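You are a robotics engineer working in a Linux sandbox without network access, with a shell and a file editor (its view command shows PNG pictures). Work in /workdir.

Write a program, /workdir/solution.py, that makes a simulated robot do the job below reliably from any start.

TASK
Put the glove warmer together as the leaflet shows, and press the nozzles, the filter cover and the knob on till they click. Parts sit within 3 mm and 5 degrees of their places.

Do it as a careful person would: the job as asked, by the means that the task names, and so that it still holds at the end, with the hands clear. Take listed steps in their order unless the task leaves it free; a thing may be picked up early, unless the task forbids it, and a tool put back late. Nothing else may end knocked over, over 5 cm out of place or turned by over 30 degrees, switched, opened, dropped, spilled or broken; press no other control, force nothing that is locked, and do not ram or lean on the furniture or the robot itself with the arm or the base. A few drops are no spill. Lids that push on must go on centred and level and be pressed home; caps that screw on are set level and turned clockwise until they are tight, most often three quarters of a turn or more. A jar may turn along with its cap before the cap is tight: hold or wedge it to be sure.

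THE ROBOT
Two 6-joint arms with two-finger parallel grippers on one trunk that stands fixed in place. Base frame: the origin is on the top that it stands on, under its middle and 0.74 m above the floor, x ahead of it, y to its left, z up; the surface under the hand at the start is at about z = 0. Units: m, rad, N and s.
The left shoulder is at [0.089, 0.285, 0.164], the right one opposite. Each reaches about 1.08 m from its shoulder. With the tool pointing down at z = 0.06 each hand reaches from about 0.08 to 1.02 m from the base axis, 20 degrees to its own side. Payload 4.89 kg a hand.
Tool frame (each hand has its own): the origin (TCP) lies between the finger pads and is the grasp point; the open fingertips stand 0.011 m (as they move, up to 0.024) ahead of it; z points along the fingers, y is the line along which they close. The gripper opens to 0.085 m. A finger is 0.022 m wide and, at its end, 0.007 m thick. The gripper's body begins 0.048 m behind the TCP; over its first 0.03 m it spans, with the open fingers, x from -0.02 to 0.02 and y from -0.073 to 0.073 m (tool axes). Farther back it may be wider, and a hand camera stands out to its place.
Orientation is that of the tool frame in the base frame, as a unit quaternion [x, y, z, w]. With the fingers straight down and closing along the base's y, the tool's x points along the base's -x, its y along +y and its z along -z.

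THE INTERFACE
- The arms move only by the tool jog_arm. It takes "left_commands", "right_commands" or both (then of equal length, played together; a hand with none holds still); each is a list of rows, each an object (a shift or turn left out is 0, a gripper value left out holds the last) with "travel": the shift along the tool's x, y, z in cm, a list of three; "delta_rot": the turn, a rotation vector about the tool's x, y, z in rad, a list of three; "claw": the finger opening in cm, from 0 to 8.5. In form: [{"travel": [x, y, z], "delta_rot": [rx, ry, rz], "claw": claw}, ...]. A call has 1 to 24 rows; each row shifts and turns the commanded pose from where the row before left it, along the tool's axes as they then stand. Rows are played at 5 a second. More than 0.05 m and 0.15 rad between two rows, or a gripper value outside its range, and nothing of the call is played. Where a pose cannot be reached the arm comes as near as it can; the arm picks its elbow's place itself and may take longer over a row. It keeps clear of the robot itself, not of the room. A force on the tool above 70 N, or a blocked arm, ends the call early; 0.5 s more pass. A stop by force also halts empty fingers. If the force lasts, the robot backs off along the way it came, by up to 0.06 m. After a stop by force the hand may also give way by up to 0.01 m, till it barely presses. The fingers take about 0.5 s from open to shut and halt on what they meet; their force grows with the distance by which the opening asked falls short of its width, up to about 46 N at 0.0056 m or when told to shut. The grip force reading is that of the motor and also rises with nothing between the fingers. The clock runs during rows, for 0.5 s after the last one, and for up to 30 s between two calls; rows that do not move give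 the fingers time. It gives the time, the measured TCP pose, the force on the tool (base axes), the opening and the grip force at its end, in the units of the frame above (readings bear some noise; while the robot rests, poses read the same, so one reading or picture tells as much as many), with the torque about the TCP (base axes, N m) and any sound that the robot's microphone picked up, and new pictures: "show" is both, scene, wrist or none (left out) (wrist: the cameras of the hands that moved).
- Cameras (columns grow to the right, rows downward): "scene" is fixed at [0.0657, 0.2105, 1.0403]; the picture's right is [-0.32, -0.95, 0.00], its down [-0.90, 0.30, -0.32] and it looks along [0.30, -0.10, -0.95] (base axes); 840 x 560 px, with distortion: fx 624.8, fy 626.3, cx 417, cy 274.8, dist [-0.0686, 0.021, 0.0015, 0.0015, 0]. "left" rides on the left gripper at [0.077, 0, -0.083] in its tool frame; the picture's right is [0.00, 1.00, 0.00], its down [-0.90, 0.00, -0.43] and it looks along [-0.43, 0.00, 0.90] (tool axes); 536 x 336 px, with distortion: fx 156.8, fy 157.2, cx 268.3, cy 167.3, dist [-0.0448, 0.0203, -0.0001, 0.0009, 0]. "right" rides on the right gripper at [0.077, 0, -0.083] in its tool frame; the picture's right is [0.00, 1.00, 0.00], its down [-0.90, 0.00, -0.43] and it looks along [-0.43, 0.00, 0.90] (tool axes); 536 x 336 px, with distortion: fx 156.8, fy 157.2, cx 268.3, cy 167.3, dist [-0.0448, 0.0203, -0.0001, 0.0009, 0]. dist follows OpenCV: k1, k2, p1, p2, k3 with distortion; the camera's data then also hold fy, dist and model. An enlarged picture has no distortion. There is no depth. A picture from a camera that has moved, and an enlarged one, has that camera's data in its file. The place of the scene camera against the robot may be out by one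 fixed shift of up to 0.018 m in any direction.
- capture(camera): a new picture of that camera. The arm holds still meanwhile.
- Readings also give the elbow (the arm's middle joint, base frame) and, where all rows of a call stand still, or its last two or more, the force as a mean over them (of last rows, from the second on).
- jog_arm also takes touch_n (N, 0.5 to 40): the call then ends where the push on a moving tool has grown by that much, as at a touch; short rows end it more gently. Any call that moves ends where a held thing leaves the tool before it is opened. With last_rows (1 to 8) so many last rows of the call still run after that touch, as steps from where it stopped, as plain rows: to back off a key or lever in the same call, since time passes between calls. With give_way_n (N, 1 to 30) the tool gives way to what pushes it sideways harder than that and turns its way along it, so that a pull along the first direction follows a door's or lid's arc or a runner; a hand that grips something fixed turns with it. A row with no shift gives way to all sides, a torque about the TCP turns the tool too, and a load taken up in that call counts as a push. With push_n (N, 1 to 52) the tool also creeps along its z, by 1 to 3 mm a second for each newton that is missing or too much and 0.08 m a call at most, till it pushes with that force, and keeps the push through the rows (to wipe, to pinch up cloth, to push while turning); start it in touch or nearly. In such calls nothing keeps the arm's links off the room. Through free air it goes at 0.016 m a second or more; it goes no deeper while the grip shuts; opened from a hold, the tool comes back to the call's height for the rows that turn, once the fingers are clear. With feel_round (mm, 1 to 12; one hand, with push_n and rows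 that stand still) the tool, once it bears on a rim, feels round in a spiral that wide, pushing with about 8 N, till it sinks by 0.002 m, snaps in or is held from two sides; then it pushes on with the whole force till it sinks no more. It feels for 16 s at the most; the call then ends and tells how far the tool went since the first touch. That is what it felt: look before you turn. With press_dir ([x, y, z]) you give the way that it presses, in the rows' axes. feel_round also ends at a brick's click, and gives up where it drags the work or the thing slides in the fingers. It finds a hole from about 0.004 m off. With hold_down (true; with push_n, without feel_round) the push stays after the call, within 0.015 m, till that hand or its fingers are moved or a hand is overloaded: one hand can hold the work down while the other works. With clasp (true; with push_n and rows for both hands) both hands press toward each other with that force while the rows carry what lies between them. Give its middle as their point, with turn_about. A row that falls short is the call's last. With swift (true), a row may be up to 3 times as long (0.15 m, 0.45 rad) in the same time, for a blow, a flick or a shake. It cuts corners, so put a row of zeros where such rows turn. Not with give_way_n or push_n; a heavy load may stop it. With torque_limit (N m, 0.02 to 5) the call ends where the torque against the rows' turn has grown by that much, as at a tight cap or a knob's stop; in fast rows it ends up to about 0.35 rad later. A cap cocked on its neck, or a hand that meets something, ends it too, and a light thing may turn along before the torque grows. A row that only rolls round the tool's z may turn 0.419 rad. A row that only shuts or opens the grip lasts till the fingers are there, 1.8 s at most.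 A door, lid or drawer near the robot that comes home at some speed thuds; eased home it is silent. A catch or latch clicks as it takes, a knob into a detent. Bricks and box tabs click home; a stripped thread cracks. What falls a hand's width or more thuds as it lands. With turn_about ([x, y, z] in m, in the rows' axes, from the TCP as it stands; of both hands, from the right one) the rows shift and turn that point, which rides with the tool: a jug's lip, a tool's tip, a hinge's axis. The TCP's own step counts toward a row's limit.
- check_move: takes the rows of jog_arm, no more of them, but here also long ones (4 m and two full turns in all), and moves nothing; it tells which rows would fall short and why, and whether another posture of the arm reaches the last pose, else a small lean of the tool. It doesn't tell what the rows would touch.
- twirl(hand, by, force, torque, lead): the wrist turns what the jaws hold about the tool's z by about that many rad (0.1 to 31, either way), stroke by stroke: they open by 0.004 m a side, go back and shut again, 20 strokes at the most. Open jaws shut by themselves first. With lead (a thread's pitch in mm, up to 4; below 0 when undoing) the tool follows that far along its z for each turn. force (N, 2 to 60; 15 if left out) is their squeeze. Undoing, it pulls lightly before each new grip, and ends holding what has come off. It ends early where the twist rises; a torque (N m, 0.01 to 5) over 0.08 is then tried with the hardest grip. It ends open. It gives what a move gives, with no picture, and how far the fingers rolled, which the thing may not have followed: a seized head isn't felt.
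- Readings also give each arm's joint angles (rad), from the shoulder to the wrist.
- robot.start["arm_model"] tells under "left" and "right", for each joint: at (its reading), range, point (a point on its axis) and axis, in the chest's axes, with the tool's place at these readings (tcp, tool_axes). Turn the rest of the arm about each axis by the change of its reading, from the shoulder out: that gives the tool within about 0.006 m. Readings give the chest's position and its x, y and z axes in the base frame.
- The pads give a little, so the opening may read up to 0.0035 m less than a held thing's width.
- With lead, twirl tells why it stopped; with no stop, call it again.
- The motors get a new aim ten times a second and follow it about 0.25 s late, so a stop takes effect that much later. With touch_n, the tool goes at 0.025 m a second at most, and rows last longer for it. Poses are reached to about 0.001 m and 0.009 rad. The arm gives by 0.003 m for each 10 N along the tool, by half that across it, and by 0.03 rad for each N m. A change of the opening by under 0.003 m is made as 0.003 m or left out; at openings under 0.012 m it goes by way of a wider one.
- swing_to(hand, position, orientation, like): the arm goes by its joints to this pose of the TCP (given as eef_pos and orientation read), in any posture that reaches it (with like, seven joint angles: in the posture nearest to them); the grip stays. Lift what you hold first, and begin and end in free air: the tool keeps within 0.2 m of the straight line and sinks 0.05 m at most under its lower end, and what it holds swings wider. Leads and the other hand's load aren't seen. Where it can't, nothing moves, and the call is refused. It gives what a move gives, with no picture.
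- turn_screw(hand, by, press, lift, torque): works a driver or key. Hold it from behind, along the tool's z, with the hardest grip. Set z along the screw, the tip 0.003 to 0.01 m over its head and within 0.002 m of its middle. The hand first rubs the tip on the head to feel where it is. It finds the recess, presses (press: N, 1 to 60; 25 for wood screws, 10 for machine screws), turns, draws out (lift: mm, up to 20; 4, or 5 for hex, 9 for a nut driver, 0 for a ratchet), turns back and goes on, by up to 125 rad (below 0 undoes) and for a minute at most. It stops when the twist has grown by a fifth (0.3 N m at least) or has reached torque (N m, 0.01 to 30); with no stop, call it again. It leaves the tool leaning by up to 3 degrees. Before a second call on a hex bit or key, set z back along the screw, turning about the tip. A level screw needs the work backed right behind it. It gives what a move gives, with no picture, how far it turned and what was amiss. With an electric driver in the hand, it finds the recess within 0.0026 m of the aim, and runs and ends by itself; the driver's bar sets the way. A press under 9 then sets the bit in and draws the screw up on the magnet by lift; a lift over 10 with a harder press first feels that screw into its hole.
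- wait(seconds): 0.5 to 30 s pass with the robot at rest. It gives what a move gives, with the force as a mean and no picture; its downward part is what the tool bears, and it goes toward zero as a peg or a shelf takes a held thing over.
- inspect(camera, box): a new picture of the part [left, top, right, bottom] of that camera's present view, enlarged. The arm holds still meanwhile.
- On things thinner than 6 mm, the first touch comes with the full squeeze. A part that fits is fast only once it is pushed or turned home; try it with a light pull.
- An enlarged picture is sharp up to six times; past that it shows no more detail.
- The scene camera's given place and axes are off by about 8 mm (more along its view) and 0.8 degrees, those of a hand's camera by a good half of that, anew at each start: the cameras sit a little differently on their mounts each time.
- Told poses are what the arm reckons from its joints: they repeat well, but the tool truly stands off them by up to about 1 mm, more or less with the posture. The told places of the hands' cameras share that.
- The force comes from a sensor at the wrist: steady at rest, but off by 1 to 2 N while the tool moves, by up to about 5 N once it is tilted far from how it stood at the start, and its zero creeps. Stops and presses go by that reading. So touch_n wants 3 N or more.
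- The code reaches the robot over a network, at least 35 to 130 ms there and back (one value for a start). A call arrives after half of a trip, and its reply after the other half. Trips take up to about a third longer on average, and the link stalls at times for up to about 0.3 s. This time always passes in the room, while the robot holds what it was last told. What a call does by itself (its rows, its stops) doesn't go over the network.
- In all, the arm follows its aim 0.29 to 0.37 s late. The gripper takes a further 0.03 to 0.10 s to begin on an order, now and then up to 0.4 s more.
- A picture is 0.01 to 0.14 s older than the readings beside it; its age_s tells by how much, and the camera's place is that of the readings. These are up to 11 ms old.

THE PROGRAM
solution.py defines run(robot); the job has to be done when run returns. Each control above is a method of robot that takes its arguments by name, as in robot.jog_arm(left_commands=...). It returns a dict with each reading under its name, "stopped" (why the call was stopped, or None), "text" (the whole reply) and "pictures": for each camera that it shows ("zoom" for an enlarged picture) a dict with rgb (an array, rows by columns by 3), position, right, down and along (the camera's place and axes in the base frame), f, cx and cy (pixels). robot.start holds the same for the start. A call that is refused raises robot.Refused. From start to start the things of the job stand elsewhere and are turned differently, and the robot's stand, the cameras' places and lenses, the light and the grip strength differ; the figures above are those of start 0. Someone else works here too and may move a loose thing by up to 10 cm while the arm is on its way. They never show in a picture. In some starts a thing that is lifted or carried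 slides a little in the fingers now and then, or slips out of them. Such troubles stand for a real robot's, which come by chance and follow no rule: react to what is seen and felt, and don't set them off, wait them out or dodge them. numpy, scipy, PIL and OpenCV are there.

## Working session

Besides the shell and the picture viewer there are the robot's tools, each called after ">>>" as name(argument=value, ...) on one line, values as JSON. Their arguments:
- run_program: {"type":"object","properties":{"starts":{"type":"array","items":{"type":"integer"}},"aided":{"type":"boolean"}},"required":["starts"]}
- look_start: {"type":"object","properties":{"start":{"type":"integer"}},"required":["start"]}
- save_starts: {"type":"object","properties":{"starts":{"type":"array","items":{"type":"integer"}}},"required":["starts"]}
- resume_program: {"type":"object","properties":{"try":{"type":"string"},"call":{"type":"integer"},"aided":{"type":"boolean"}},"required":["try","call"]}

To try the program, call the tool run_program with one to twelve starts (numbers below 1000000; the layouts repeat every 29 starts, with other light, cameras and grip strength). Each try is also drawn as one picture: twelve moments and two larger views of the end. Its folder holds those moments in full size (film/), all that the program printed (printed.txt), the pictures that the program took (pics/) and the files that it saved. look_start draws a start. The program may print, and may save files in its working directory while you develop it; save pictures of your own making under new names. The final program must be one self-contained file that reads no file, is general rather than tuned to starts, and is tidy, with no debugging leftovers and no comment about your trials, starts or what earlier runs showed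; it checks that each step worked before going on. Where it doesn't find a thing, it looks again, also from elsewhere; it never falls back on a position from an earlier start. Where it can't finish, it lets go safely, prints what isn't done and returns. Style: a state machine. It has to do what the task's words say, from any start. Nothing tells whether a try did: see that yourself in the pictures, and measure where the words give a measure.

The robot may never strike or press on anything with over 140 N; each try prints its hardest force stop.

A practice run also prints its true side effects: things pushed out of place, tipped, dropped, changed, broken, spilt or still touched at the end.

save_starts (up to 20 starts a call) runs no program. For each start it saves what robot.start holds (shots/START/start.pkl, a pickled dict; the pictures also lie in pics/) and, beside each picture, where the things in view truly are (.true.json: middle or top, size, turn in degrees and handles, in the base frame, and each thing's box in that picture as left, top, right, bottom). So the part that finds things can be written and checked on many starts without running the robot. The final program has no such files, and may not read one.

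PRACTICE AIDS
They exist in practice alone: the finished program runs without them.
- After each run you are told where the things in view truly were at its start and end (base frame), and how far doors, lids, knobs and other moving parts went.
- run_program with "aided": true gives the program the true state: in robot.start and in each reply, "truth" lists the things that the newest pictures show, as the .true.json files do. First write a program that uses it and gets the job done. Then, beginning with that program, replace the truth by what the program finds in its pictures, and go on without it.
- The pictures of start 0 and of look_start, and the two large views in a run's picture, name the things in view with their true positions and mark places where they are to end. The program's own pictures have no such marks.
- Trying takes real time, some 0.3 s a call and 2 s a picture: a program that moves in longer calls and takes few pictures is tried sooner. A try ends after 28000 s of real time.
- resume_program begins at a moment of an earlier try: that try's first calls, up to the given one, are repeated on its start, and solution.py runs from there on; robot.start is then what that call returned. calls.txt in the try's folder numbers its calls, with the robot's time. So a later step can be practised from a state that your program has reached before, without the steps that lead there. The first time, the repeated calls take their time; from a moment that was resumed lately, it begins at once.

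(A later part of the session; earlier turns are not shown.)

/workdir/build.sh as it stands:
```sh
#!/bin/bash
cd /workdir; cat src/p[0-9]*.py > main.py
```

```bash
cd /workdir && ./build.sh && cat devrun.py && cat pr.sh && sed -n 1,330p main.py
```

```text
"""Development harness: logs states, fits and (if aided) errors against the truth; records replies for replay."""
import re,pickle,time,traceback,sys,importlib
import numpy as np
import main as M
from main import *
KINDS={('air filter',28):FILTER,('filter cover',20):COVER,('timer knob',20):KNOB,('drip tray',20):TRAY,('long tube',154):LONG_TUBE,('short tube',99):SHORT_TUBE,('nozzle',60):ORANGE_NOZZLE,('nozzle',48):TEAL_NOZZLE}
def r1(v,k=1000): return ' '.join(f'{x*k:.1f}' for x in np.ravel(v))
class Rec:
    def __init__(s,robot): s.r=robot; s.start=robot.start; s.Refused=robot.Refused; s.log=[('start',{},dict(robot.start))]; s.truth=robot.start.get('truth') or []; s.time=0; s.snaps=[]
    def __getattr__(s,name):
        def call(**kw):
            r=getattr(s.r,name)(**kw); s.log.append((name,kw,dict(r)))
            if r.get('pictures') and r.get('truth') is not None: s.truth=r['truth']
            s.time=r.get('time',s.time)
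            if r.get('heard') or r.get('stopped') and 'as much as was asked' not in r['stopped']: print('   >>',len(s.log)-1,s.time,r.get('stopped'),r.get('heard'))
            return r
        return call
class End(BaseException): pass
class Replay:
    class Refused(Exception): pass
    def __init__(s,log): s.log=log; s.start=log[0][2]; s.i=0
    def __getattr__(s,name):
        def call(**kw):
            s.i+=1
            if s.i>=len(s.log) or s.log[s.i][0]!=name: raise End(f'replay ends at {s.i}')
            return s.log[s.i][2]
        return call
def instrument(job,rec,keep=None):
    e=job.eyes; fp,fb,lk=e.fit_part,e.fit_base,e.look
    def look(*a):
        v=lk(*a); v.truth=rec.truth; v.call=len(rec.log)-1; w=job.world; m=job.move
        rec.snaps.append(dict(call=v.call,hand=a[0],caller=[f.name for f in traceback.extract_stack()[-4:-1]],corr=v.camera.correction,table=v.camera.table,base=w.base,leaflet=w.leaflet,cups=list(w.cups),
            parts=[(p.kind.name,p.frame,STEPS.index(p.step) if p.step else None,p.clicked) for p in w.parts],part=w.parts.index(m.part) if m and m.part in w.parts else None,step=STEPS.index(m.step) if m and m.step else None,held=job.held))
        return v
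    def fit_part(views,part,pivot,slack,reach,sunk=-1,change=pose()):
        f=fp(views,part,pivot,slack,reach,sunk,change); p=Part(part.kind,f.frame); v=views[-1]
        T=[t for u in views for t in u.truth if t['name'] in part.kind.name]; t=min(T,key=lambda t:norm(t['centre']-p.middle)) if T else None
        if keep is not None: keep.append((v.call,views,SHAPES[part.kind]._replace(sunk=sunk),part.frame,f))
        if len(views)==1 or .35<f.support<.6: print(f'    #{v.call} {part.kind.name} sup {f.support:.2f} sight {f.sight:.2f} moved {r1(pivot[:3,:3].T@(p.middle-part.middle))} tilt {np.degrees(np.arccos(np.clip(p.axis[2],-1,1))):.1f}'+(f' | err {r1(p.middle-t["centre"])} tilt {t["tilt"]}' if t else ''))
        return f
    def fit_base(views,base,spot,*a):
        f=fb(views,base,spot,*a); v=views[-1]; T=[t for t in v.truth if t['name']=='warmer base']; s=vec(*spot,0)
        if keep is not None: keep.append((v.call,views,BASE_SHAPE,base,f))
        print(f'    #{v.call} base({len(views)}) sup {f.support:.2f} sight {f.sight:.2f} moved {r1((apply(f.frame,s)-apply(base,s))[:2])} yaw {np.degrees(heading_of(f.frame[:3,0])):.2f}'+(f' | err {r1(f.frame[:2,3]-T[0]["centre"][:2])} yaw {T[0]["yaw"]}' if T else '')+(f' cam {r1(v.camera.correction[:3,3])} {r1(rotvec_of(v.camera.correction[:3,:3]),57.3)}' if len(views)>1 else ''))
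        return f
    e.look,e.fit_part,e.fit_base=look,fit_part,fit_base
    st=e.is_still_there
    def still(*a): print('    STILL?'); return st(*a)
    e.is_still_there=still
    def wrap(name):
        f=getattr(job,name)
        def g():
            n=len(rec.log); t=time.process_time(); out=f(); m=job.move; a=job.arms; x=''
            if name=='plan' and out is State.APPROACH: x=f'== {m.part.kind.name} {m.hand} cost {m.cost:.1f} lean {np.degrees(np.arcsin(np.clip(m.pick[2,0],-1,1))):.0f} pick {np.degrees(heading_of((m.part.frame@m.pick)[:3,0])):.0f} at {m.part.foot.round(3)} {"" if m.step else "ASIDE"}'
            if name=='grasp' and m: x=f'gap {a.opening(m.hand)}'
            if name in("insert","press","set_down"): x=f'off {r1((a.tool(m.hand)-job.goal)[:3,3])} rot {r1(rotvec_of(a.tool(m.hand)[:3,:3]@job.goal[:3,:3].T),57.3)} F {a.force(m.hand).round(1)} -> {out.name}'
            if x or name not in('approach','carry','align','release','verify') or time.process_time()-t>3: print(f'{name} [{n}-{len(rec.log)-1}] t={rec.time} cpu {time.process_time()-t:.1f} {x}')
            return out
        setattr(job,name,g)
    for s in State:
        if hasattr(job,s.name.lower()): wrap(s.name.lower())
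    pd=job.press_down
    def press_down(hand,*a):
        n=len(rec.log); out=pd(hand,*a); R=[r for _,_,r in rec.log[n-2:] if hand+'_eef_pos' in r]; p0=np.array(R[0][hand+'_eef_pos'])
        k=max(range(len(R)),key=lambda i:R[i][hand+'_force'][2]); print('    peak',R[k][hand+'_force'],'at',r1(R[k][hand+'_eef_pos']-p0),'end',r1(R[-1][hand+'_eef_pos']-p0),len(R),out); return out
    job.press_down=press_down
def dropper(job,rec):
    import json,os
    todo={int(k):v for k,v in json.load(open('/workdir/w/drop.json')).items()} if os.path.exists('/workdir/w/drop.json') else {}
    a=job.arms; tr=a.travel
    def travel(hand,corners):
        m=job.move
        if job.held is None or hand!=m.hand or not m.step or STEPS.index(m.step) not in todo: return tr(hand,corners)
        k=todo.pop(STEPS.index(m.step)); tools=list(forward(hand,interpolate(hand,corners,.04,.135))[0])[1:]; k=min(k,len(tools)-1)
        tools=tools[:k+4]; tools+=tools[-1:]*2; rows=a.rows_to(hand,tools); rows[k]['claw']=100*(2*m.part.kind.radius+.012); rows[-1]['claw']=0
        a.note(rec.jog_arm(**{hand+'_commands':rows})); a.aim[hand]=a.tool(hand); a.set_opening(hand,0); print('    DROP',m.part.kind.name,'at',tools[k][:3,3].round(3))
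        return 'dropped on purpose'
    a.travel=travel
    if 97 in todo:
        last=todo.pop(97); ns=job.next_step; job.next_step=lambda: None if ns() in STEPS[last+1:] else ns()
    if todo.pop(98,0):
        orig=M.shows_other_end; downs=Counter(); sd=job.set_down
        def set_down():
            out=sd(); downs[job.move.part.kind]+=out is State.RELEASE; print('    DROP-FLIP',downs[job.move.part.kind]); return out
        job.set_down=set_down
        M.shows_other_end=lambda v,p: orig(v,p)!=(p.kind in MARKED_ENDS and downs[p.kind]<2 and abs(unit(v.eye-p.middle)@p.axis)>=.5)
    if todo.pop(99,0):
        mf=job.planner.move_for; wo=job.planner.way_out; done=set()
        def way_out(p): done.add(job.next_step()); s=wo(p); print('    DROP-DRAG',p.middle.round(3),p.axis.round(2),s.round(3)); return s
        job.planner.way_out=way_out
        job.planner.move_for=lambda st: None if st not in done and not job.world.loose(st.kind)[-1].upright else mf(st)
def run(robot):
    rec=Rec(robot); job=Job(rec); instrument(job,rec); dropper(job,rec)
    import contextlib
    with open('log.txt','w') as f, contextlib.redirect_stdout(f):
        try: job.run()
        except Exception: print(traceback.format_exc()[-1500:])
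    pickle.dump(rec.log,open('log.pkl','wb')); pickle.dump(rec.snaps,open('snaps.pkl','wb'))
    print(''.join([l for l in open('log.txt') if re.match(r'[a-z_]+: |Not done|The glove|\w*Error',l)][-6:])[-500:])
def replay(run,keep=None):
    import glob
    rec=Rec(Replay(pickle.load(open(glob.glob(f'/workdir/runs/{run}*/log.pkl')[0],'rb')))); job=Job(rec); instrument(job,rec,keep)
    try: job.run()
    except End as e: print(e)
    return job,rec
#!/bin/bash
for d in /workdir/runs/$1*; do echo "##### $d"; grep -v '^\s*$' $d/log.txt | if [ -n "$2" ]; then grep -E "$2"; else cat; fi; done
"""Assembles the glove warmer in the leaflet's order, guided by the hand cameras and the wrist force.

The state machine is `Job`, at the end of the file:

    WAKE > SURVEY > CALIBRATE > TAKE_STOCK > PLAN ... INSPECT > FINISH > DONE
    for each part:  PLAN > APPROACH > GRASP > CARRY > ALIGN > INSERT > PRESS > RELEASE > VERIFY > PLAN

A part that hasn't clicked gets PRESS_TOP; one that needs another grip goes by way of SET_DOWN. A state whose
check fails leads to RECOVER and back to PLAN, which may choose SEARCH, MAKE_ROOM, DIVERT or LET_GO.
"""
from collections import Counter, namedtuple
from dataclasses import dataclass, field
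from enum import Enum, auto

import cv2
import numpy as np
from scipy.ndimage import gaussian_filter1d
from scipy.sparse.csgraph import dijkstra
from scipy.spatial.transform import Rotation

# ---------------------------------------------------------------------------------------------
# Geometry
# ---------------------------------------------------------------------------------------------
EX, EY, EZ = np.eye(3)


def vec(*values):
    return np.array(values, float)


def norm(v):
    return np.linalg.norm(v, axis=-1)


def unit(v):
    return v / np.maximum(norm(v), 1e-12)[..., None]


def turn(rotvec):
    return Rotation.from_rotvec(rotvec).as_matrix()


def rotvec_of(matrix):
    return Rotation.from_matrix(matrix).as_rotvec()


def heading_of(v):
    return np.arctan2(v[1], v[0])


def wrap(angle):
    return (angle + np.pi) % (2 * np.pi) - np.pi


def pose(position=(0, 0, 0), rotation=np.eye(3)):
    matrix = np.eye(4)
    matrix[:3, :3], matrix[:3, 3] = rotation, position
    return matrix


def flat_pose(x, y, z=0.0, heading=0.0):
    return pose((x, y, z), turn(heading * EZ))


def inverse(frame):
    return pose(-frame[:3, :3].T @ frame[:3, 3], frame[:3, :3].T)


def shifted(frame, by):
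    return pose(frame[:3, 3] + by, frame[:3, :3])


def gap_between(a, b):
    """The distance and the angle between two frames."""
    return norm((b - a)[:3, 3]), norm(rotvec_of(a[:3, :3].T @ b[:3, :3]))


def blend(a, b, share):
    return pose((a + share * (b - a))[:3, 3], a[:3, :3] @ turn(share * rotvec_of(a[:3, :3].T @ b[:3, :3])))


def apply(frame, points):
    return points @ frame[:3, :3].T + frame[:3, 3]


def swing_between(a, b):
    """The smallest rotation that takes the direction a to the direction b."""
    axis = np.cross(a, b)
    return turn(unit(axis) * np.arctan2(norm(axis), a @ b))


def tool_axes(heading, lean=0.0):
    """Tool pointing down with its camera toward `heading`, the fingers leaning that way by `lean`."""
    side = vec(np.cos(heading), np.sin(heading), 0)
    x, z = np.cos(lean) * side + np.sin(lean) * EZ, np.sin(lean) * side - np.cos(lean) * EZ
    return np.column_stack([x, np.cross(z, x), z])


def circle(count):
    angles = np.arange(count) * 2 * np.pi / count
    return np.column_stack([np.cos(angles), np.sin(angles), np.zeros(count)])


# ---------------------------------------------------------------------------------------------
# The product: sizes in m. A part's frame lies in the middle of its foot, with z along its axis.
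# The base's frame lies under its middle, with x along the row of sockets toward the timer.
# ---------------------------------------------------------------------------------------------
BASE_HALF = (0.150, 0.076)
DECK = 0.055
SOCKETS = [(x, 0.041) for x in (-0.111, -0.037, 0.037, 0.111)]
SOCKET_COLOURS = ("teal", "orange", "orange", "teal")
SOCKET_OUTER, SOCKET_TOP = 0.0215, 0.079
WELL, WELL_OUTER, WELL_TOP = (-0.0995, -0.0355), 0.028, 0.067
SHAFT, SHAFT_RADIUS, SHAFT_TOP = (0.108, -0.036), 0.003, 0.068
FRAME, FRAME_HALF, FRAME_TOP = (0.008, -0.037), (0.054, 0.029), 0.060
TRAY_HALF, TRAY_CORNER = (0.050, 0.025), 0.005
NECK, NECK_RADIUS, BORE = 0.014, 0.0126, 0.0102
COVER_RINGS, COVER_RING_WIDTH = (0.005, 0.011, 0.017, 0.023), 0.0024
CUP_FLOOR, CUP_TOP, CUP_RADIUS = 0.006, 0.022, 0.023  # the tube holder

# reach: how far above the part's foot the lowest corner of a fingertip lies in the usual grip.
Kind = namedtuple("Kind", "name colour radius height reach")
FILTER = Kind("air filter", "yellow", 0.023, 0.028, 0.015)
COVER = Kind("filter cover", "white", 0.028, 0.020, 0.004)
KNOB = Kind("timer knob", "red", 0.016, 0.020, 0.004)
TRAY = Kind("drip tray", "blue", 0.025, 0.020, 0.008)
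LONG_TUBE = Kind("long tube", "white", 0.0159, 0.154, 0.112)
SHORT_TUBE = Kind("short tube", "white", 0.0159, 0.099, 0.057)
ORANGE_NOZZLE = Kind("orange nozzle", "orange", 0.019, 0.060, 0.010)
TEAL_NOZZLE = Kind("teal nozzle", "teal", 0.019, 0.048, 0.006)
TUBES = (LONG_TUBE, SHORT_TUBE)
NOZZLES = (ORANGE_NOZZLE, TEAL_NOZZLE)
# The upper ends of the round parts, as (radius, depth under the top).
DOME = ((0.019, 0.020), (0.0132, 0.0054), (0.007, 0.0013), (0.001, 0))
CROWNS = {FILTER: ((0.0228, 0),), COVER: ((0.028, 0.0013), (0.0274, 0)), KNOB: ((0.0158, 0.0016), (0.0151, 0)),
          ORANGE_NOZZLE: DOME, TEAL_NOZZLE: DOME}

# Heights of the part's foot. seat: when it is home; mouth: where it begins to enter;
# proud: the most that it stands over its seat once it has entered.
Step = namedtuple("Step", "kind spot seat mouth proud clicks")
STEPS = (
    Step(FILTER, WELL, DECK, WELL_TOP, 0.005, False),
    Step(COVER, WELL, WELL_TOP + 0.002, DECK + FILTER.height, 0.006, True),
    Step(KNOB, SHAFT, DECK + 0.002, SHAFT_TOP, 0.005, True),
    Step(TRAY, FRAME, DECK, FRAME_TOP, 0.0025, False),
    *(Step(LONG_TUBE, SOCKETS[i], DECK, SOCKET_TOP, 0.006, False) for i in (2, 1)),
    *(Step(SHORT_TUBE, SOCKETS[i], DECK, SOCKET_TOP, 0.006, False) for i in (3, 0)),
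    *(Step(nozzle, SOCKETS[i], DECK + tube.height - NECK, DECK + tube.height, 0.0115, True)
      for nozzle, tube, sockets in zip(NOZZLES, TUBES, ((1, 2), (0, 3))) for i in sockets),
)

LEAFLET_HALF_WIDTH, LEAFLET_HEIGHT, LEAFLET_LEAN = 0.21, 0.265, np.radians(28)

# ---------------------------------------------------------------------------------------------
# The robot. The right arm is the mirror image of the left one.
# ---------------------------------------------------------------------------------------------
HANDS = ("left", "right")
OTHER = {"left": "right", "right": "left"}
MIRROR = {"left": vec(1, 1, 1), "right": vec(1, -1, 1)}
SHOULDER = vec(0.06, 0.42, 0.164)
UPPER_ARM, FOREARM, WRIST_OFFSET, WRIST_LINK, HAND_LENGTH = 0.425, 0.392, 0.134, 0.1, 0.242
SHOULDER_BULGE = 0.082  # radius of the housing at the root of the upper arm
JOINT_LOW = vec(-2.9, -0.85, 0.25, -1.1, 0.35, -3.0)
JOINT_HIGH = vec(2.9, 1.9, 2.66, 4.7, 2.79, 3.0)
FULL_OPENING, PAD_HALF_WIDTH = 0.085, 0.011
CAMERA_IN_TOOL = pose((0.0771, 0, -0.0832), vec((0, -0.9034, -0.4288), (1, 0, 0), (0, -0.4288, 0.9034)))


def forward(hand, joints):
    """Tool poses and the arm's key points for joint angles of shape (n, 6)."""
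    q = np.atleast_2d(joints).T[..., None]
    out = np.cos(q[0]) * EX - np.sin(q[0]) * EY
    across = np.cross(EZ, out)

    def link(angle):
        return np.sin(angle) * out + np.cos(angle) * EZ

    pitch = q[1] + q[2] - q[3] + np.pi / 2
    elbow = SHOULDER + UPPER_ARM * link(q[1])
    wrist = elbow + FOREARM * link(q[1] + q[2])
    centre = wrist - WRIST_OFFSET * across + WRIST_LINK * link(pitch)
    z = np.sin(q[4]) * link(pitch + np.pi / 2) - np.cos(q[4]) * across
    x = np.sin(q[5]) * np.cross(z, link(pitch)) - np.cos(q[5]) * link(pitch)
    m = MIRROR[hand]
    tools = np.tile(np.eye(4), (len(z), 1, 1))
    tools[:, :3] = np.stack([x * m, np.cross(z * m, x * m), z * m, (centre + HAND_LENGTH * z) * m], -1)
    return tools, (across * m, elbow * m, wrist * m, centre * m)


def backward(hand, tools):
    """Joint angles (n, 6) for tool poses, and which of them lie within the joints' ranges."""
    tools = np.asarray(tools).reshape(-1, 4, 4)
    x, z, tcp = (tools[:, :3, column] * MIRROR[hand] for column in (0, 2, 3))
    centre = tcp - HAND_LENGTH * z - SHOULDER
    radius = norm(centre[:, :2])
    swing = np.arctan2(centre[:, 1], centre[:, 0]) + np.arcsin(np.minimum(WRIST_OFFSET / radius, 1))
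    out = np.cos(swing)[:, None] * EX + np.sin(swing)[:, None] * EY
    pitch = np.arctan2((z * out).sum(1), z[:, 2]) % (2 * np.pi) - np.pi / 2
    link = np.sin(pitch)[:, None] * out + np.cos(pitch)[:, None] * EZ
    wrist = centre - WRIST_LINK * link
    far, high = (wrist * out).sum(1), wrist[:, 2]
    bend = (far ** 2 + high ** 2 - UPPER_ARM ** 2 - FOREARM ** 2) / (2 * UPPER_ARM * FOREARM)
    elbow = np.arccos(np.clip(bend, -1, 1))
    lift = np.arctan2(far, high) - np.arctan2(FOREARM * np.sin(elbow), UPPER_ARM + FOREARM * np.cos(elbow))
    joints = np.column_stack([
        -swing, lift, elbow, lift + elbow + np.pi / 2 - pitch,
        np.arccos(np.clip(-(z * np.cross(EZ, out)).sum(1), -1, 1)),
        np.arctan2((x * np.cross(z, link)).sum(1), -(x * link).sum(1))])
    return joints, (radius > WRIST_OFFSET + 0.02) & ((joints > JOINT_LOW) & (joints < JOINT_HIGH)).all(1)


def fingertip(opening):
    """How far the fingertips stand ahead of the TCP."""
    return np.sqrt(0.0575 ** 2 - (opening / 2 - 0.0055) ** 2) - 0.033


PAD_BALLS = 12


def hand_balls(opening):
    """Balls (x, y, z, radius) that fill the hand, in the tool frame; those of the pads come first."""
    half, tip = opening / 2, fingertip(opening)
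    balls = [(x * wide, side * (half + radius), tip - back, radius)
             for wide, back, radius in ((0.0075, 0.0035, 0.0035), (0.004, 0.015, 0.0075), (0.004, 0.029, 0.0075))
             for x in (-1, 1) for side in (-1, 1)]
    for side in (-1, 1):
        balls += [(0, side * (half + 0.016), tip - 0.049, 0.016), (0, side * 0.018, -0.069, 0.021),
                  (0, side * (0.043 + 0.15 * opening), -0.058, 0.018),
                  (0, side * (0.040 + 0.15 * opening), -0.078, 0.016)]
    balls += [(0, 0, z, 0.040) for z in (-0.118, -0.15, -0.18, -0.21)]
    balls += [(-0.044, 0, -0.092, 0.017), (-0.044, 0, -0.11, 0.017), (0.081, 0, -0.094, 0.024)]
    return np.array(balls)


def part_balls(kind):
    """Balls that fill a part, in its own frame."""
    if kind is TRAY:
        return np.array([(x, y, 0.01, 0.012) for x in np.linspace(-0.04, 0.04, 5) for y in (-0.015, 0.015)])
    if kind.height < 2 * kind.radius:
        r = kind.height / 2
        return np.array([(x, y, r, r) for x, y, _ in circle(8) * (kind.radius - r)])
    count = int(kind.height / kind.radius) + 1
    return np.array([(0, 0, z, kind.radius) for z in np.linspace(kind.radius, kind.height - kind.radius, count)])


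def arm_rods(hand, joints):
    """The arm's links as rods (start, end, radius), from the foot to the wrist."""
    tools, (across, elbow, wrist, centre) = forward(hand, joints)
    shoulder = np.broadcast_to(SHOULDER * MIRROR[hand], across.shape)
    z = tools[:, :3, 2]
    return tools, [
        (shoulder - 0.12 * EZ, shoulder + 0.02 * EZ, 0.068),
        (shoulder - 0.038 * across, shoulder - 0.158 * across, 0.061),
        (shoulder - 0.138 * across, elbow - 0.138 * across, 0.05),
        (elbow - 0.01 * across, elbow - 0.15 * across, 0.058),
        (elbow - 0.007 * across, wrist - 0.007 * across, 0.042),
        (wrist + 0.013 * across, wrist - WRIST_OFFSET * across, 0.042),
        (wrist - WRIST_OFFSET * across, centre, 0.042),
        (centre - 0.025 * z, centre + 0.03 * z, 0.042)]


# ---------------------------------------------------------------------------------------------
# What stands in the room, and how much room an arm has in it
# ---------------------------------------------------------------------------------------------
# A box with the half sizes `half` about `frame`, or a cylinder along its z if `round`.
Solid = namedtuple("Solid", "frame half round margin")
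Grip = namedtuple("Grip", "opening load", defaults=(None,))  # load: balls of a held part, tool frame
MAST = Solid(flat_pose(-0.015, 0, 0.5), vec(0.035, 0.035, 0.5), True, 0.03)
MAST_FOOT = Solid(flat_pose(-0.015, 0, 0.05), vec(0.06, 0.06, 0.05), True, 0.015)
FIXTURES = [MAST, MAST_FOOT]
SELF_MARGIN, ARMS_MARGIN = 0.022, 0.04


@dataclass(eq=False)
class Part:
    kind: Kind
    frame: np.ndarray
    step: Step = None  # the step whose place it has taken
    clicked: bool = False

    @property
    def foot(self):
        return self.frame[:3, 3]

    @property
    def axis(self):
        return self.frame[:3, 2]

    @property
    def middle(self):
        return self.foot + self.axis * self.kind.height / 2

    @property
    def upright(self):
        return self.axis[2] > 0.9

    def solid(self):
        half = TRAY_HALF if self.kind is TRAY else (self.kind.radius, self.kind.radius)
        return Solid(pose(self.middle, self.frame[:3, :3]), vec(*half, self.kind.height / 2),
                     self.kind is not TRAY, 0.003)


def resting(kind, tilt, level=0.0):
    """The frame of a part that rests on a level with its middle over the origin, tilted toward x."""
    axes = turn(tilt * EY)
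    height = level + kind.height / 2 * abs(np.cos(tilt)) + kind.radius * np.sin(tilt)
    return pose(height * EZ - kind.height / 2 * axes[:, 2], axes)


def end_for_end(kind):
    """The change of a part's frame that turns it over where it is."""
    return pose(kind.height * EZ, turn(np.pi * EX))


def block(frame, spot, half, bottom, top, is_round=False, margin=0.001):
    return Solid(frame @ flat_pose(*spot, (bottom + top) / 2), vec(*half, (top - bottom) / 2), is_round, margin)


@dataclass
class World:
    base: np.ndarray = None
    leaflet: np.ndarray = None  # the middle of the sheet's lower edge, with y pointing behind the sheet
    cups: list = field(default_factory=list)  # the places of the tube holder's cups
    parts: list = field(default_factory=list)
    lost: list = field(default_factory=list)  # where missing parts were last seen at rest

    def place_of(self, step):
        return self.base @ flat_pose(*step.spot, step.seat)

    def part_at(self, step):
```

>>> run_program(starts=[58,69,82,83,84,85,86,87,88,89], aided=true)

```text
start 58: the program ran to its end; ended at 731 s after 491 calls; force stops 0; side effects: none; picture: runs/031_start58/film.png
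truly, at the start (base frame, m): warmer base middle [0.329, 0.164, 0.04], turned -93.0 degrees; short tube middle [0.241, 0.386, 0.056], turned -88.0 degrees; long tube middle [0.439, 0.394, 0.083], turned -88.0 degrees; long tube middle [0.373, 0.391, 0.083], turned -88.0 degrees; short tube middle [0.307, 0.388, 0.056], turned -88.0 degrees; air filter middle [0.187, 0.486, 0.014], turned -85.0 degrees; drip tray middle [0.393, -0.062, 0.01], turned -87.0 degrees; nozzle middle [0.265, -0.175, 0.024], turned -75.0 degrees; nozzle middle [0.139, 0.015, 0.03], turned -97.0 degrees; nozzle middle [0.22, -0.084, 0.03], turned -106.0 degrees; nozzle middle [0.318, -0.071, 0.024], turned -110.0 degrees; filter cover middle [0.34, 0.491, 0.01], turned -85.0 degrees; timer knob middle [0.455, -0.206, 0.01], turned -117.0 degrees; leaflet middle [0.574, 0.064, 0.133], turned -96.0 degrees; tube holder middle [0.34, 0.39, 0.011], turned -88.0 degrees; leaflet middle [0.851, 0.15, 0.133], turned 90.0 degrees
truly, at the end (base frame, m): warmer base middle [0.329, 0.164, 0.04], turned -93.0 degrees; short tube middle [0.376, 0.273, 0.105], turned -70.0 degrees; long tube middle [0.369, 0.125, 0.132], turned -132.0 degrees; long tube middle [0.372, 0.199, 0.132], turned -130.0 degrees; short tube middle [0.364, 0.051, 0.105], turned -151.0 degrees; drip tray middle [0.293, 0.157, 0.065], turned -93.0 degrees; nozzle middle [0.364, 0.051, 0.164], turned -28.0 degrees; nozzle middle [0.37, 0.126, 0.226], turned -106.0 degrees; nozzle middle [0.372, 0.199, 0.225], turned -58.0 degrees; nozzle middle [0.376, 0.273, 0.165], turned -93.0 degrees; filter cover middle [0.298, 0.266, 0.079], turned -68.0 degrees; timer knob middle [0.288, 0.058, 0.067], turned -79.0 degrees
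The glove warmer is put together.

start 69: the program ran to its end; ended at 690 s after 481 calls; force stops 0; side effects: none; picture: runs/031_start69/film.png
truly, at the start (base frame, m): warmer base middle [0.276, 0.123, 0.04], turned -88.0 degrees; short tube middle [0.259, 0.359, 0.056], turned -82.0 degrees; long tube middle [0.455, 0.385, 0.083], turned -82.0 degrees; long tube middle [0.39, 0.376, 0.083], turned -82.0 degrees; short tube middle [0.324, 0.367, 0.056], turned -82.0 degrees; air filter middle [0.297, 0.483, 0.014], turned -58.0 degrees; drip tray middle [0.43, -0.075, 0.01], turned -95.0 degrees; nozzle middle [0.234, -0.161, 0.024], turned -85.0 degrees; nozzle middle [0.153, 0.04, 0.03], turned -95.0 degrees; nozzle middle [0.238, -0.073, 0.03], turned -102.0 degrees; nozzle middle [0.41, 0.064, 0.024], turned -70.0 degrees; filter cover middle [0.422, 0.498, 0.01], turned -122.0 degrees; timer knob middle [0.41, -0.196, 0.01], turned -93.0 degrees; tube holder middle [0.357, 0.372, 0.011], turned -82.0 degrees; leaflet middle [0.599, 0.046, 0.133], turned -96.0 degrees; leaflet middle [0.851, 0.15, 0.133], turned 90.0 degrees
truly, at the end (base frame, m): warmer base middle [0.276, 0.123, 0.04], turned -88.0 degrees; short tube middle [0.313, 0.235, 0.105], turned -30.0 degrees; long tube middle [0.318, 0.087, 0.132], turned -131.0 degrees; long tube middle [0.316, 0.161, 0.132], turned -130.0 degrees; short tube middle [0.321, 0.014, 0.105], turned -141.0 degrees; air filter middle [0.237, 0.221, 0.069], turned 173.0 degrees; drip tray middle [0.239, 0.113, 0.065], turned -88.0 degrees; nozzle middle [0.321, 0.013, 0.164], turned -74.0 degrees; nozzle middle [0.318, 0.087, 0.226], turned -113.0 degrees; nozzle middle [0.316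, 0.161, 0.225], turned -69.0 degrees; nozzle middle [0.313, 0.235, 0.164], turned -59.0 degrees; filter cover middle [0.236, 0.221, 0.079], turned -180.0 degrees; timer knob middle [0.244, 0.014, 0.067], turned -51.0 degrees
approach: the drip tray has been moved
The glove warmer is put together.

start 82: the program ran to its end; ended at 671 s after 478 calls; force stops 0; side effects: none; picture: runs/031_start82/film.png
truly, at the start (base frame, m): warmer base middle [0.24, 0.144, 0.04], turned -79.0 degrees; long tube middle [0.405, 0.377, 0.083], turned -91.0 degrees; long tube middle [0.339, 0.378, 0.083], turned -91.0 degrees; short tube middle [0.273, 0.379, 0.056], turned -91.0 degrees; drip tray middle [0.415, -0.024, 0.01], turned -72.0 degrees; nozzle middle [0.28, -0.152, 0.024], turned -95.0 degrees; nozzle middle [0.137, -0.056, 0.03], turned -75.0 degrees; nozzle middle [0.208, -0.077, 0.03], turned -125.0 degrees; nozzle middle [0.305, -0.083, 0.024], turned -81.0 degrees; filter cover middle [0.366, 0.527, 0.01], turned -81.0 degrees; timer knob middle [0.394, -0.148, 0.01], turned -98.0 degrees; leaflet middle [0.59, 0.109, 0.133], turned -88.0 degrees; tube holder middle [0.306, 0.378, 0.011], turned -91.0 degrees; leaflet middle [0.851, 0.15, 0.133], turned 90.0 degrees
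truly, at the end (base frame, m): warmer base middle [0.24, 0.144, 0.04], turned -79.0 degrees; short tube middle [0.26, 0.262, 0.105], turned -46.0 degrees; long tube middle [0.288, 0.117, 0.132], turned -139.0 degrees; long tube middle [0.274, 0.188, 0.132], turned -139.0 degrees; short tube middle [0.302, 0.043, 0.105], turned -141.0 degrees; drip tray middle [0.207, 0.129, 0.065], turned -79.0 degrees; nozzle middle [0.259, 0.262, 0.165], turned 26.0 degrees; nozzle middle [0.288, 0.117, 0.225], turned -84.0 degrees; nozzle middle [0.274, 0.188, 0.225], turned -87.0 degrees; nozzle middle [0.302, 0.043, 0.164], turned -70.0 degrees; filter cover middle [0.186, 0.236, 0.079], turned -150.0 degrees; timer knob middle [0.226, 0.032, 0.067], turned -62.0 degrees
The glove warmer is put together.

start 83: the program ran to its end; ended at 724 s after 500 calls; force stops 0; side effects: none; picture: runs/031_start83/film.png
truly, at the start (base frame, m): warmer base middle [0.245, 0.146, 0.04], turned -99.0 degrees; short tube middle [0.232, 0.361, 0.056], turned -82.0 degrees; long tube middle [0.428, 0.389, 0.083], turned -82.0 degrees; long tube middle [0.363, 0.38, 0.083], turned -82.0 degrees; short tube middle [0.297, 0.371, 0.056], turned -82.0 degrees; air filter middle [0.197, 0.513, 0.014], turned -92.0 degrees; drip tray middle [0.454, 0.038, 0.01], turned -66.0 degrees; nozzle middle [0.109, -0.153, 0.024], turned -104.0 degrees; nozzle middle [0.218, -0.092, 0.03], turned -73.0 degrees; nozzle middle [0.402, -0.119, 0.03], turned -99.0 degrees; nozzle middle [0.413, -0.054, 0.024], turned -93.0 degrees; filter cover middle [0.378, 0.491, 0.01], turned -74.0 degrees; timer knob middle [0.294, -0.227, 0.01], turned -75.0 degrees; leaflet middle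 [0.619, 0.117, 0.133], turned -89.0 degrees; tube holder middle [0.33, 0.375, 0.011], turned -82.0 degrees
truly, at the end (base frame, m): warmer base middle [0.245, 0.146, 0.04], turned -99.0 degrees; short tube middle [0.303, 0.249, 0.105], turned -61.0 degrees; long tube middle [0.279, 0.102, 0.132], turned -131.0 degrees; long tube middle [0.291, 0.176, 0.132], turned -130.0 degrees; short tube middle [0.268, 0.029, 0.105], turned -152.0 degrees; drip tray middle [0.207, 0.144, 0.065], turned -99.0 degrees; nozzle middle [0.268, 0.029, 0.164], turned -153.0 degrees; nozzle middle [0.291, 0.176, 0.225], turned -42.0 degrees; nozzle middle [0.279, 0.102, 0.226], turned -68.0 degrees; nozzle middle [0.303, 0.249, 0.164], turned -62.0 degrees; filter cover middle [0.225, 0.25, 0.079], turned -124.0 degrees; timer knob middle [0.192, 0.045, 0.067], turned -25.0 degrees
calibrate: there is no room to look at the base
The glove warmer is put together.

start 84: the program ran to its end; ended at 641 s after 469 calls; force stops 0; side effects: none; picture: runs/031_start84/film.png
truly, at the start (base frame, m): warmer base middle [0.275, 0.158, 0.04], turned -83.0 degrees; short tube middle [0.221, 0.392, 0.056], turned -93.0 degrees; long tube middle [0.419, 0.384, 0.083], turned -93.0 degrees; long tube middle [0.353, 0.387, 0.083], turned -93.0 degrees; short tube middle [0.287, 0.389, 0.056], turned -93.0 degrees; air filter middle [0.253, 0.518, 0.014], turned -110.0 degrees; drip tray middle [0.425, -0.075, 0.01], turned -61.0 degrees; nozzle middle [0.135, -0.025, 0.024], turned -63.0 degrees; nozzle middle [0.25, -0.082, 0.03], turned -114.0 degrees; nozzle middle [0.325, -0.164, 0.03], turned -63.0 degrees; nozzle middle [0.342, -0.099, 0.024], turned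 -81.0 degrees; filter cover middle [0.379, 0.506, 0.01], turned -84.0 degrees; timer knob middle [0.412, -0.18, 0.01], turned -58.0 degrees; leaflet middle [0.597, 0.228, 0.133], turned -92.0 degrees; leaflet middle [0.851, 0.15, 0.133], turned 90.0 degrees; tube holder middle [0.32, 0.388, 0.011], turned -93.0 degrees
truly, at the end (base frame, m): warmer base middle [0.275, 0.158, 0.04], turned -83.0 degrees; short tube middle [0.303, 0.273, 0.105], turned -37.0 degrees; long tube middle [0.319, 0.125, 0.132], turned -135.0 degrees; long tube middle [0.312, 0.199, 0.132], turned -137.0 degrees; short tube middle [0.328, 0.052, 0.105], turned -155.0 degrees; drip tray middle [0.239, 0.145, 0.065], turned -83.0 degrees; nozzle middle [0.328, 0.052, 0.164], turned -37.0 degrees; nozzle middle [0.312, 0.199, 0.225], turned -78.0 degrees; nozzle middle [0.319, 0.125, 0.225], turned -36.0 degrees; nozzle middle [0.303, 0.273, 0.164], turned -34.0 degrees; filter cover middle [0.228, 0.253, 0.079], turned -138.0 degrees; timer knob middle [0.251, 0.046, 0.067], turned -21.0 degrees; leaflet middle [0.597, 0.228, 0.133], turned -92.0 degrees
The glove warmer is put together.

start 85: the program ran to its end; ended at 771 s after 498 calls; force stops 0; side effects: none; picture: runs/031_start85/film.png
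truly, at the start (base frame, m): warmer base middle [0.271, 0.144, 0.04], turned -92.0 degrees; short tube middle [0.168, 0.356, 0.056], turned -79.0 degrees; long tube middle [0.363, 0.395, 0.083], turned -79.0 degrees; long tube middle [0.298, 0.382, 0.083], turned -79.0 degrees; short tube middle [0.233, 0.369, 0.056], turned -79.0 degrees; air filter middle [0.186, 0.482, 0.014], turned -74.0 degrees; drip tray middle [0.407, -0.049, 0.01], turned -78.0 degrees; nozzle middle [0.133, -0.035, 0.024], turned -69.0 degrees; nozzle middle [0.237, -0.071, 0.03], turned -51.0 degrees; nozzle middle [0.329, -0.151, 0.03], turned -77.0 degrees; nozzle middle [0.402, 0.045, 0.024], turned -101.0 degrees; filter cover middle [0.38, 0.494, 0.01], turned -104.0 degrees; timer knob middle [0.447, -0.197, 0.01], turned -113.0 degrees; leaflet middle [0.602, 0.03, 0.133], turned -96.0 degrees; leaflet middle [0.851, 0.15, 0.133], turned 90.0 degrees
truly, at the end (base frame, m): warmer base middle [0.271, 0.144, 0.04], turned -92.0 degrees; short tube middle [0.308, 0.032, 0.105], turned -110.0 degrees; long tube middle [0.311, 0.106, 0.132], turned -130.0 degrees; long tube middle [0.314, 0.18, 0.132], turned -130.0 degrees; short tube middle [0.316, 0.254, 0.105], turned -52.0 degrees; drip tray middle [0.234, 0.138, 0.065], turned -93.0 degrees; nozzle middle [0.316, 0.254, 0.164], turned 29.0 degrees; nozzle middle [0.314, 0.18, 0.225], turned -14.0 degrees; nozzle middle [0.311, 0.106, 0.225], turned -49.0 degrees; nozzle middle [0.308, 0.032, 0.164], turned -113.0 degrees; filter cover middle [0.239, 0.246, 0.079], turned -151.0 degrees; timer knob middle [0.231, 0.038, 0.067], turned -67.0 degrees
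The glove warmer is put together.

start 86: the program ran to its end; ended at 618 s after 458 calls; force stops 0; side effects: none; picture: runs/031_start86/film.png
truly, at the start (base frame, m): warmer base middle [0.285, 0.156, 0.04], turned -93.0 degrees; short tube middle [0.178, 0.371, 0.056], turned -84.0 degrees; long tube middle [0.375, 0.393, 0.083], turned -84.0 degrees; long tube middle [0.309, 0.385, 0.083], turned -84.0 degrees; short tube middle [0.244, 0.378, 0.056], turned -84.0 degrees; air filter middle [0.256, 0.512, 0.014], turned -76.0 degrees; drip tray middle [0.405, -0.086, 0.01], turned -81.0 degrees; nozzle middle [0.166, -0.048, 0.024], turned -60.0 degrees; nozzle middle [0.246, -0.058, 0.03], turned -100.0 degrees; nozzle middle [0.321, -0.131, 0.03], turned -100.0 degrees; nozzle middle [0.332, -0.058, 0.024], turned -81.0 degrees; filter cover middle [0.463, 0.47, 0.01], turned -98.0 degrees; timer knob middle [0.405, -0.174, 0.01], turned -99.0 degrees; leaflet middle [0.581, 0.137, 0.133], turned -84.0 degrees; leaflet middle [0.851, 0.15, 0.133], turned 90.0 degrees
truly, at the end (base frame, m): warmer base middle [0.285, 0.156, 0.04], turned -93.0 degrees; short tube middle [0.332, 0.265, 0.105], turned -46.0 degrees; long tube middle [0.325, 0.117, 0.132], turned -140.0 degrees; long tube middle [0.328, 0.191, 0.132], turned -126.0 degrees; short tube middle [0.32, 0.043, 0.105], turned -144.0 degrees; drip tray middle [0.249, 0.151, 0.065], turned -93.0 degrees; nozzle middle [0.332, 0.265, 0.164], turned 2.0 degrees; nozzle middle [0.328, 0.191, 0.225], turned -62.0 degrees; nozzle middle [0.325, 0.117, 0.226], turned -83.0 degrees; nozzle middle [0.32, 0.044, 0.164], turned -74.0 degrees; filter cover middle [0.254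, 0.258, 0.079], turned -130.0 degrees; timer knob middle [0.244, 0.05, 0.067], turned -62.0 degrees
The glove warmer is put together.

start 87: the program ran to its end; ended at 757 s after 506 calls; force stops 0; side effects: none; picture: runs/031_start87/film.png
truly, at the start (base frame, m): warmer base middle [0.329, 0.164, 0.04], turned -93.0 degrees; short tube middle [0.241, 0.385, 0.056], turned -88.0 degrees; long tube middle [0.439, 0.394, 0.083], turned -88.0 degrees; long tube middle [0.373, 0.391, 0.083], turned -88.0 degrees; short tube middle [0.307, 0.388, 0.056], turned -88.0 degrees; air filter middle [0.188, 0.486, 0.014], turned -85.0 degrees; drip tray middle [0.393, -0.062, 0.01], turned -87.0 degrees; nozzle middle [0.265, -0.175, 0.024], turned -75.0 degrees; nozzle middle [0.139, 0.015, 0.03], turned -97.0 degrees; nozzle middle [0.22, -0.084, 0.03], turned -106.0 degrees; nozzle middle [0.318, -0.071, 0.024], turned -110.0 degrees; filter cover middle [0.34, 0.491, 0.01], turned -85.0 degrees; timer knob middle [0.455, -0.206, 0.01], turned -117.0 degrees; leaflet middle [0.574, 0.064, 0.133], turned -96.0 degrees; tube holder middle [0.34, 0.39, 0.011], turned -88.0 degrees
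truly, at the end (base frame, m): warmer base middle [0.329, 0.164, 0.04], turned -93.0 degrees; short tube middle [0.376, 0.273, 0.105], turned -70.0 degrees; long tube middle [0.369, 0.125, 0.132], turned -130.0 degrees; long tube middle [0.373, 0.199, 0.132], turned -130.0 degrees; short tube middle [0.365, 0.051, 0.105], turned -152.0 degrees; air filter middle [0.299, 0.266, 0.069], turned -26.0 degrees; drip tray middle [0.293, 0.158, 0.065], turned -93.0 degrees; nozzle middle [0.365, 0.051, 0.165], turned -38.0 degrees; nozzle middle [0.369, 0.125, 0.225], turned -110.0 degrees; nozzle middle [0.372, 0.199, 0.225], turned -58.0 degrees; nozzle middle [0.376, 0.273, 0.164], turned -93.0 degrees; filter cover middle [0.299, 0.266, 0.079], turned -68.0 degrees; timer knob middle [0.288, 0.058, 0.067], turned -76.0 degrees
The glove warmer is put together.

start 88: the program ran to its end; ended at 750 s after 512 calls; force stops 0; side effects: none; picture: runs/031_start88/film.png
truly, at the start (base frame, m): warmer base middle [0.256, 0.141, 0.04], turned -82.0 degrees; short tube middle [0.224, 0.37, 0.056], turned -85.0 degrees; long tube middle [0.421, 0.388, 0.083], turned -85.0 degrees; long tube middle [0.355, 0.382, 0.083], turned -85.0 degrees; short tube middle [0.29, 0.376, 0.056], turned -85.0 degrees; air filter middle [0.288, 0.517, 0.014], turned -91.0 degrees; drip tray middle [0.393, -0.094, 0.01], turned -93.0 degrees; nozzle middle [0.138, -0.147, 0.024], turned -94.0 degrees; nozzle middle [0.216, -0.074, 0.03], turned -90.0 degrees; nozzle middle [0.321, -0.165, 0.03], turned -75.0 degrees; nozzle middle [0.309, -0.064, 0.024], turned -93.0 degrees; filter cover middle [0.384, 0.51, 0.01], turned -106.0 degrees; timer knob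 middle [0.404, -0.223, 0.01], turned -90.0 degrees; leaflet middle [0.57, 0.043, 0.133], turned -84.0 degrees; leaflet middle [0.851, 0.15, 0.133], turned 90.0 degrees; tube holder middle [0.323, 0.379, 0.011], turned -85.0 degrees
truly, at the end (base frame, m): warmer base middle [0.331, 0.128, 0.04], turned -81.0 degrees; short tube middle [0.354, 0.244, 0.105], turned 124.0 degrees; long tube middle [0.376, 0.098, 0.132], turned -136.0 degrees; long tube middle [0.365, 0.171, 0.132], turned -125.0 degrees; short tube middle [0.39, 0.025, 0.105], turned -146.0 degrees; drip tray middle [0.296, 0.113, 0.065], turned -81.0 degrees; nozzle middle [0.39, 0.025, 0.164], turned -104.0 degrees; nozzle middle [0.365, 0.171, 0.226], turned -50.0 degrees; nozzle middle [0.376, 0.098, 0.226], turned -45.0 degrees; nozzle middle [0.354, 0.244, 0.165], turned -113.0 degrees; filter cover middle [0.279, 0.221, 0.079], turned -167.0 degrees; timer knob middle [0.313, 0.015, 0.067], turned -76.0 degrees
calibrate: the views of the base don't agree
The glove warmer is put together.

start 89: the program ran to its end; ended at 661 s after 470 calls; force stops 0; side effects: none; picture: runs/031_start89/film.png
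truly, at the start (base frame, m): warmer base middle [0.241, 0.165, 0.04], turned -82.0 degrees; short tube middle [0.217, 0.392, 0.056], turned -91.0 degrees; long tube middle [0.415, 0.388, 0.083], turned -91.0 degrees; long tube middle [0.349, 0.389, 0.083], turned -91.0 degrees; short tube middle [0.283, 0.39, 0.056], turned -91.0 degrees; air filter middle [0.202, 0.467, 0.014], turned -89.0 degrees; drip tray middle [0.412, -0.046, 0.01], turned -88.0 degrees; nozzle middle [0.229, -0.07, 0.024], turned -91.0 degrees; nozzle middle [0.14, -0.067, 0.03], turned -57.0 degrees; nozzle middle [0.316, -0.188, 0.03], turned -88.0 degrees; nozzle middle [0.301, -0.067, 0.024], turned -119.0 degrees; filter cover middle [0.444, 0.499, 0.01], turned -89.0 degrees; timer knob middle [0.422, -0.175, 0.01], turned -111.0 degrees; leaflet middle [0.583, 0.198, 0.133], turned -87.0 degrees; tube holder middle [0.316, 0.39, 0.011], turned -91.0 degrees; leaflet middle [0.851, 0.15, 0.133], turned 90.0 degrees
truly, at the end (base frame, m): warmer base middle [0.241, 0.165, 0.04], turned -82.0 degrees; short tube middle [0.268, 0.28, 0.105], turned -23.0 degrees; long tube middle [0.287, 0.134, 0.132], turned -143.0 degrees; long tube middle [0.278, 0.207, 0.132], turned -135.0 degrees; short tube middle [0.296, 0.06, 0.105], turned -114.0 degrees; drip tray middle [0.206, 0.152, 0.065], turned -82.0 degrees; nozzle middle [0.296, 0.06, 0.164], turned -73.0 degrees; nozzle middle [0.287, 0.134, 0.225], turned -59.0 degrees; nozzle middle [0.278, 0.207, 0.225], turned -50.0 degrees; nozzle middle [0.268, 0.28, 0.164], turned -66.0 degrees; filter cover middle [0.193, 0.259, 0.079], turned -131.0 degrees; timer knob middle [0.22, 0.053, 0.067], turned -60.0 degrees; leaflet middle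 [0.583, 0.198, 0.133], turned -87.0 degrees
The glove warmer is put together.
```

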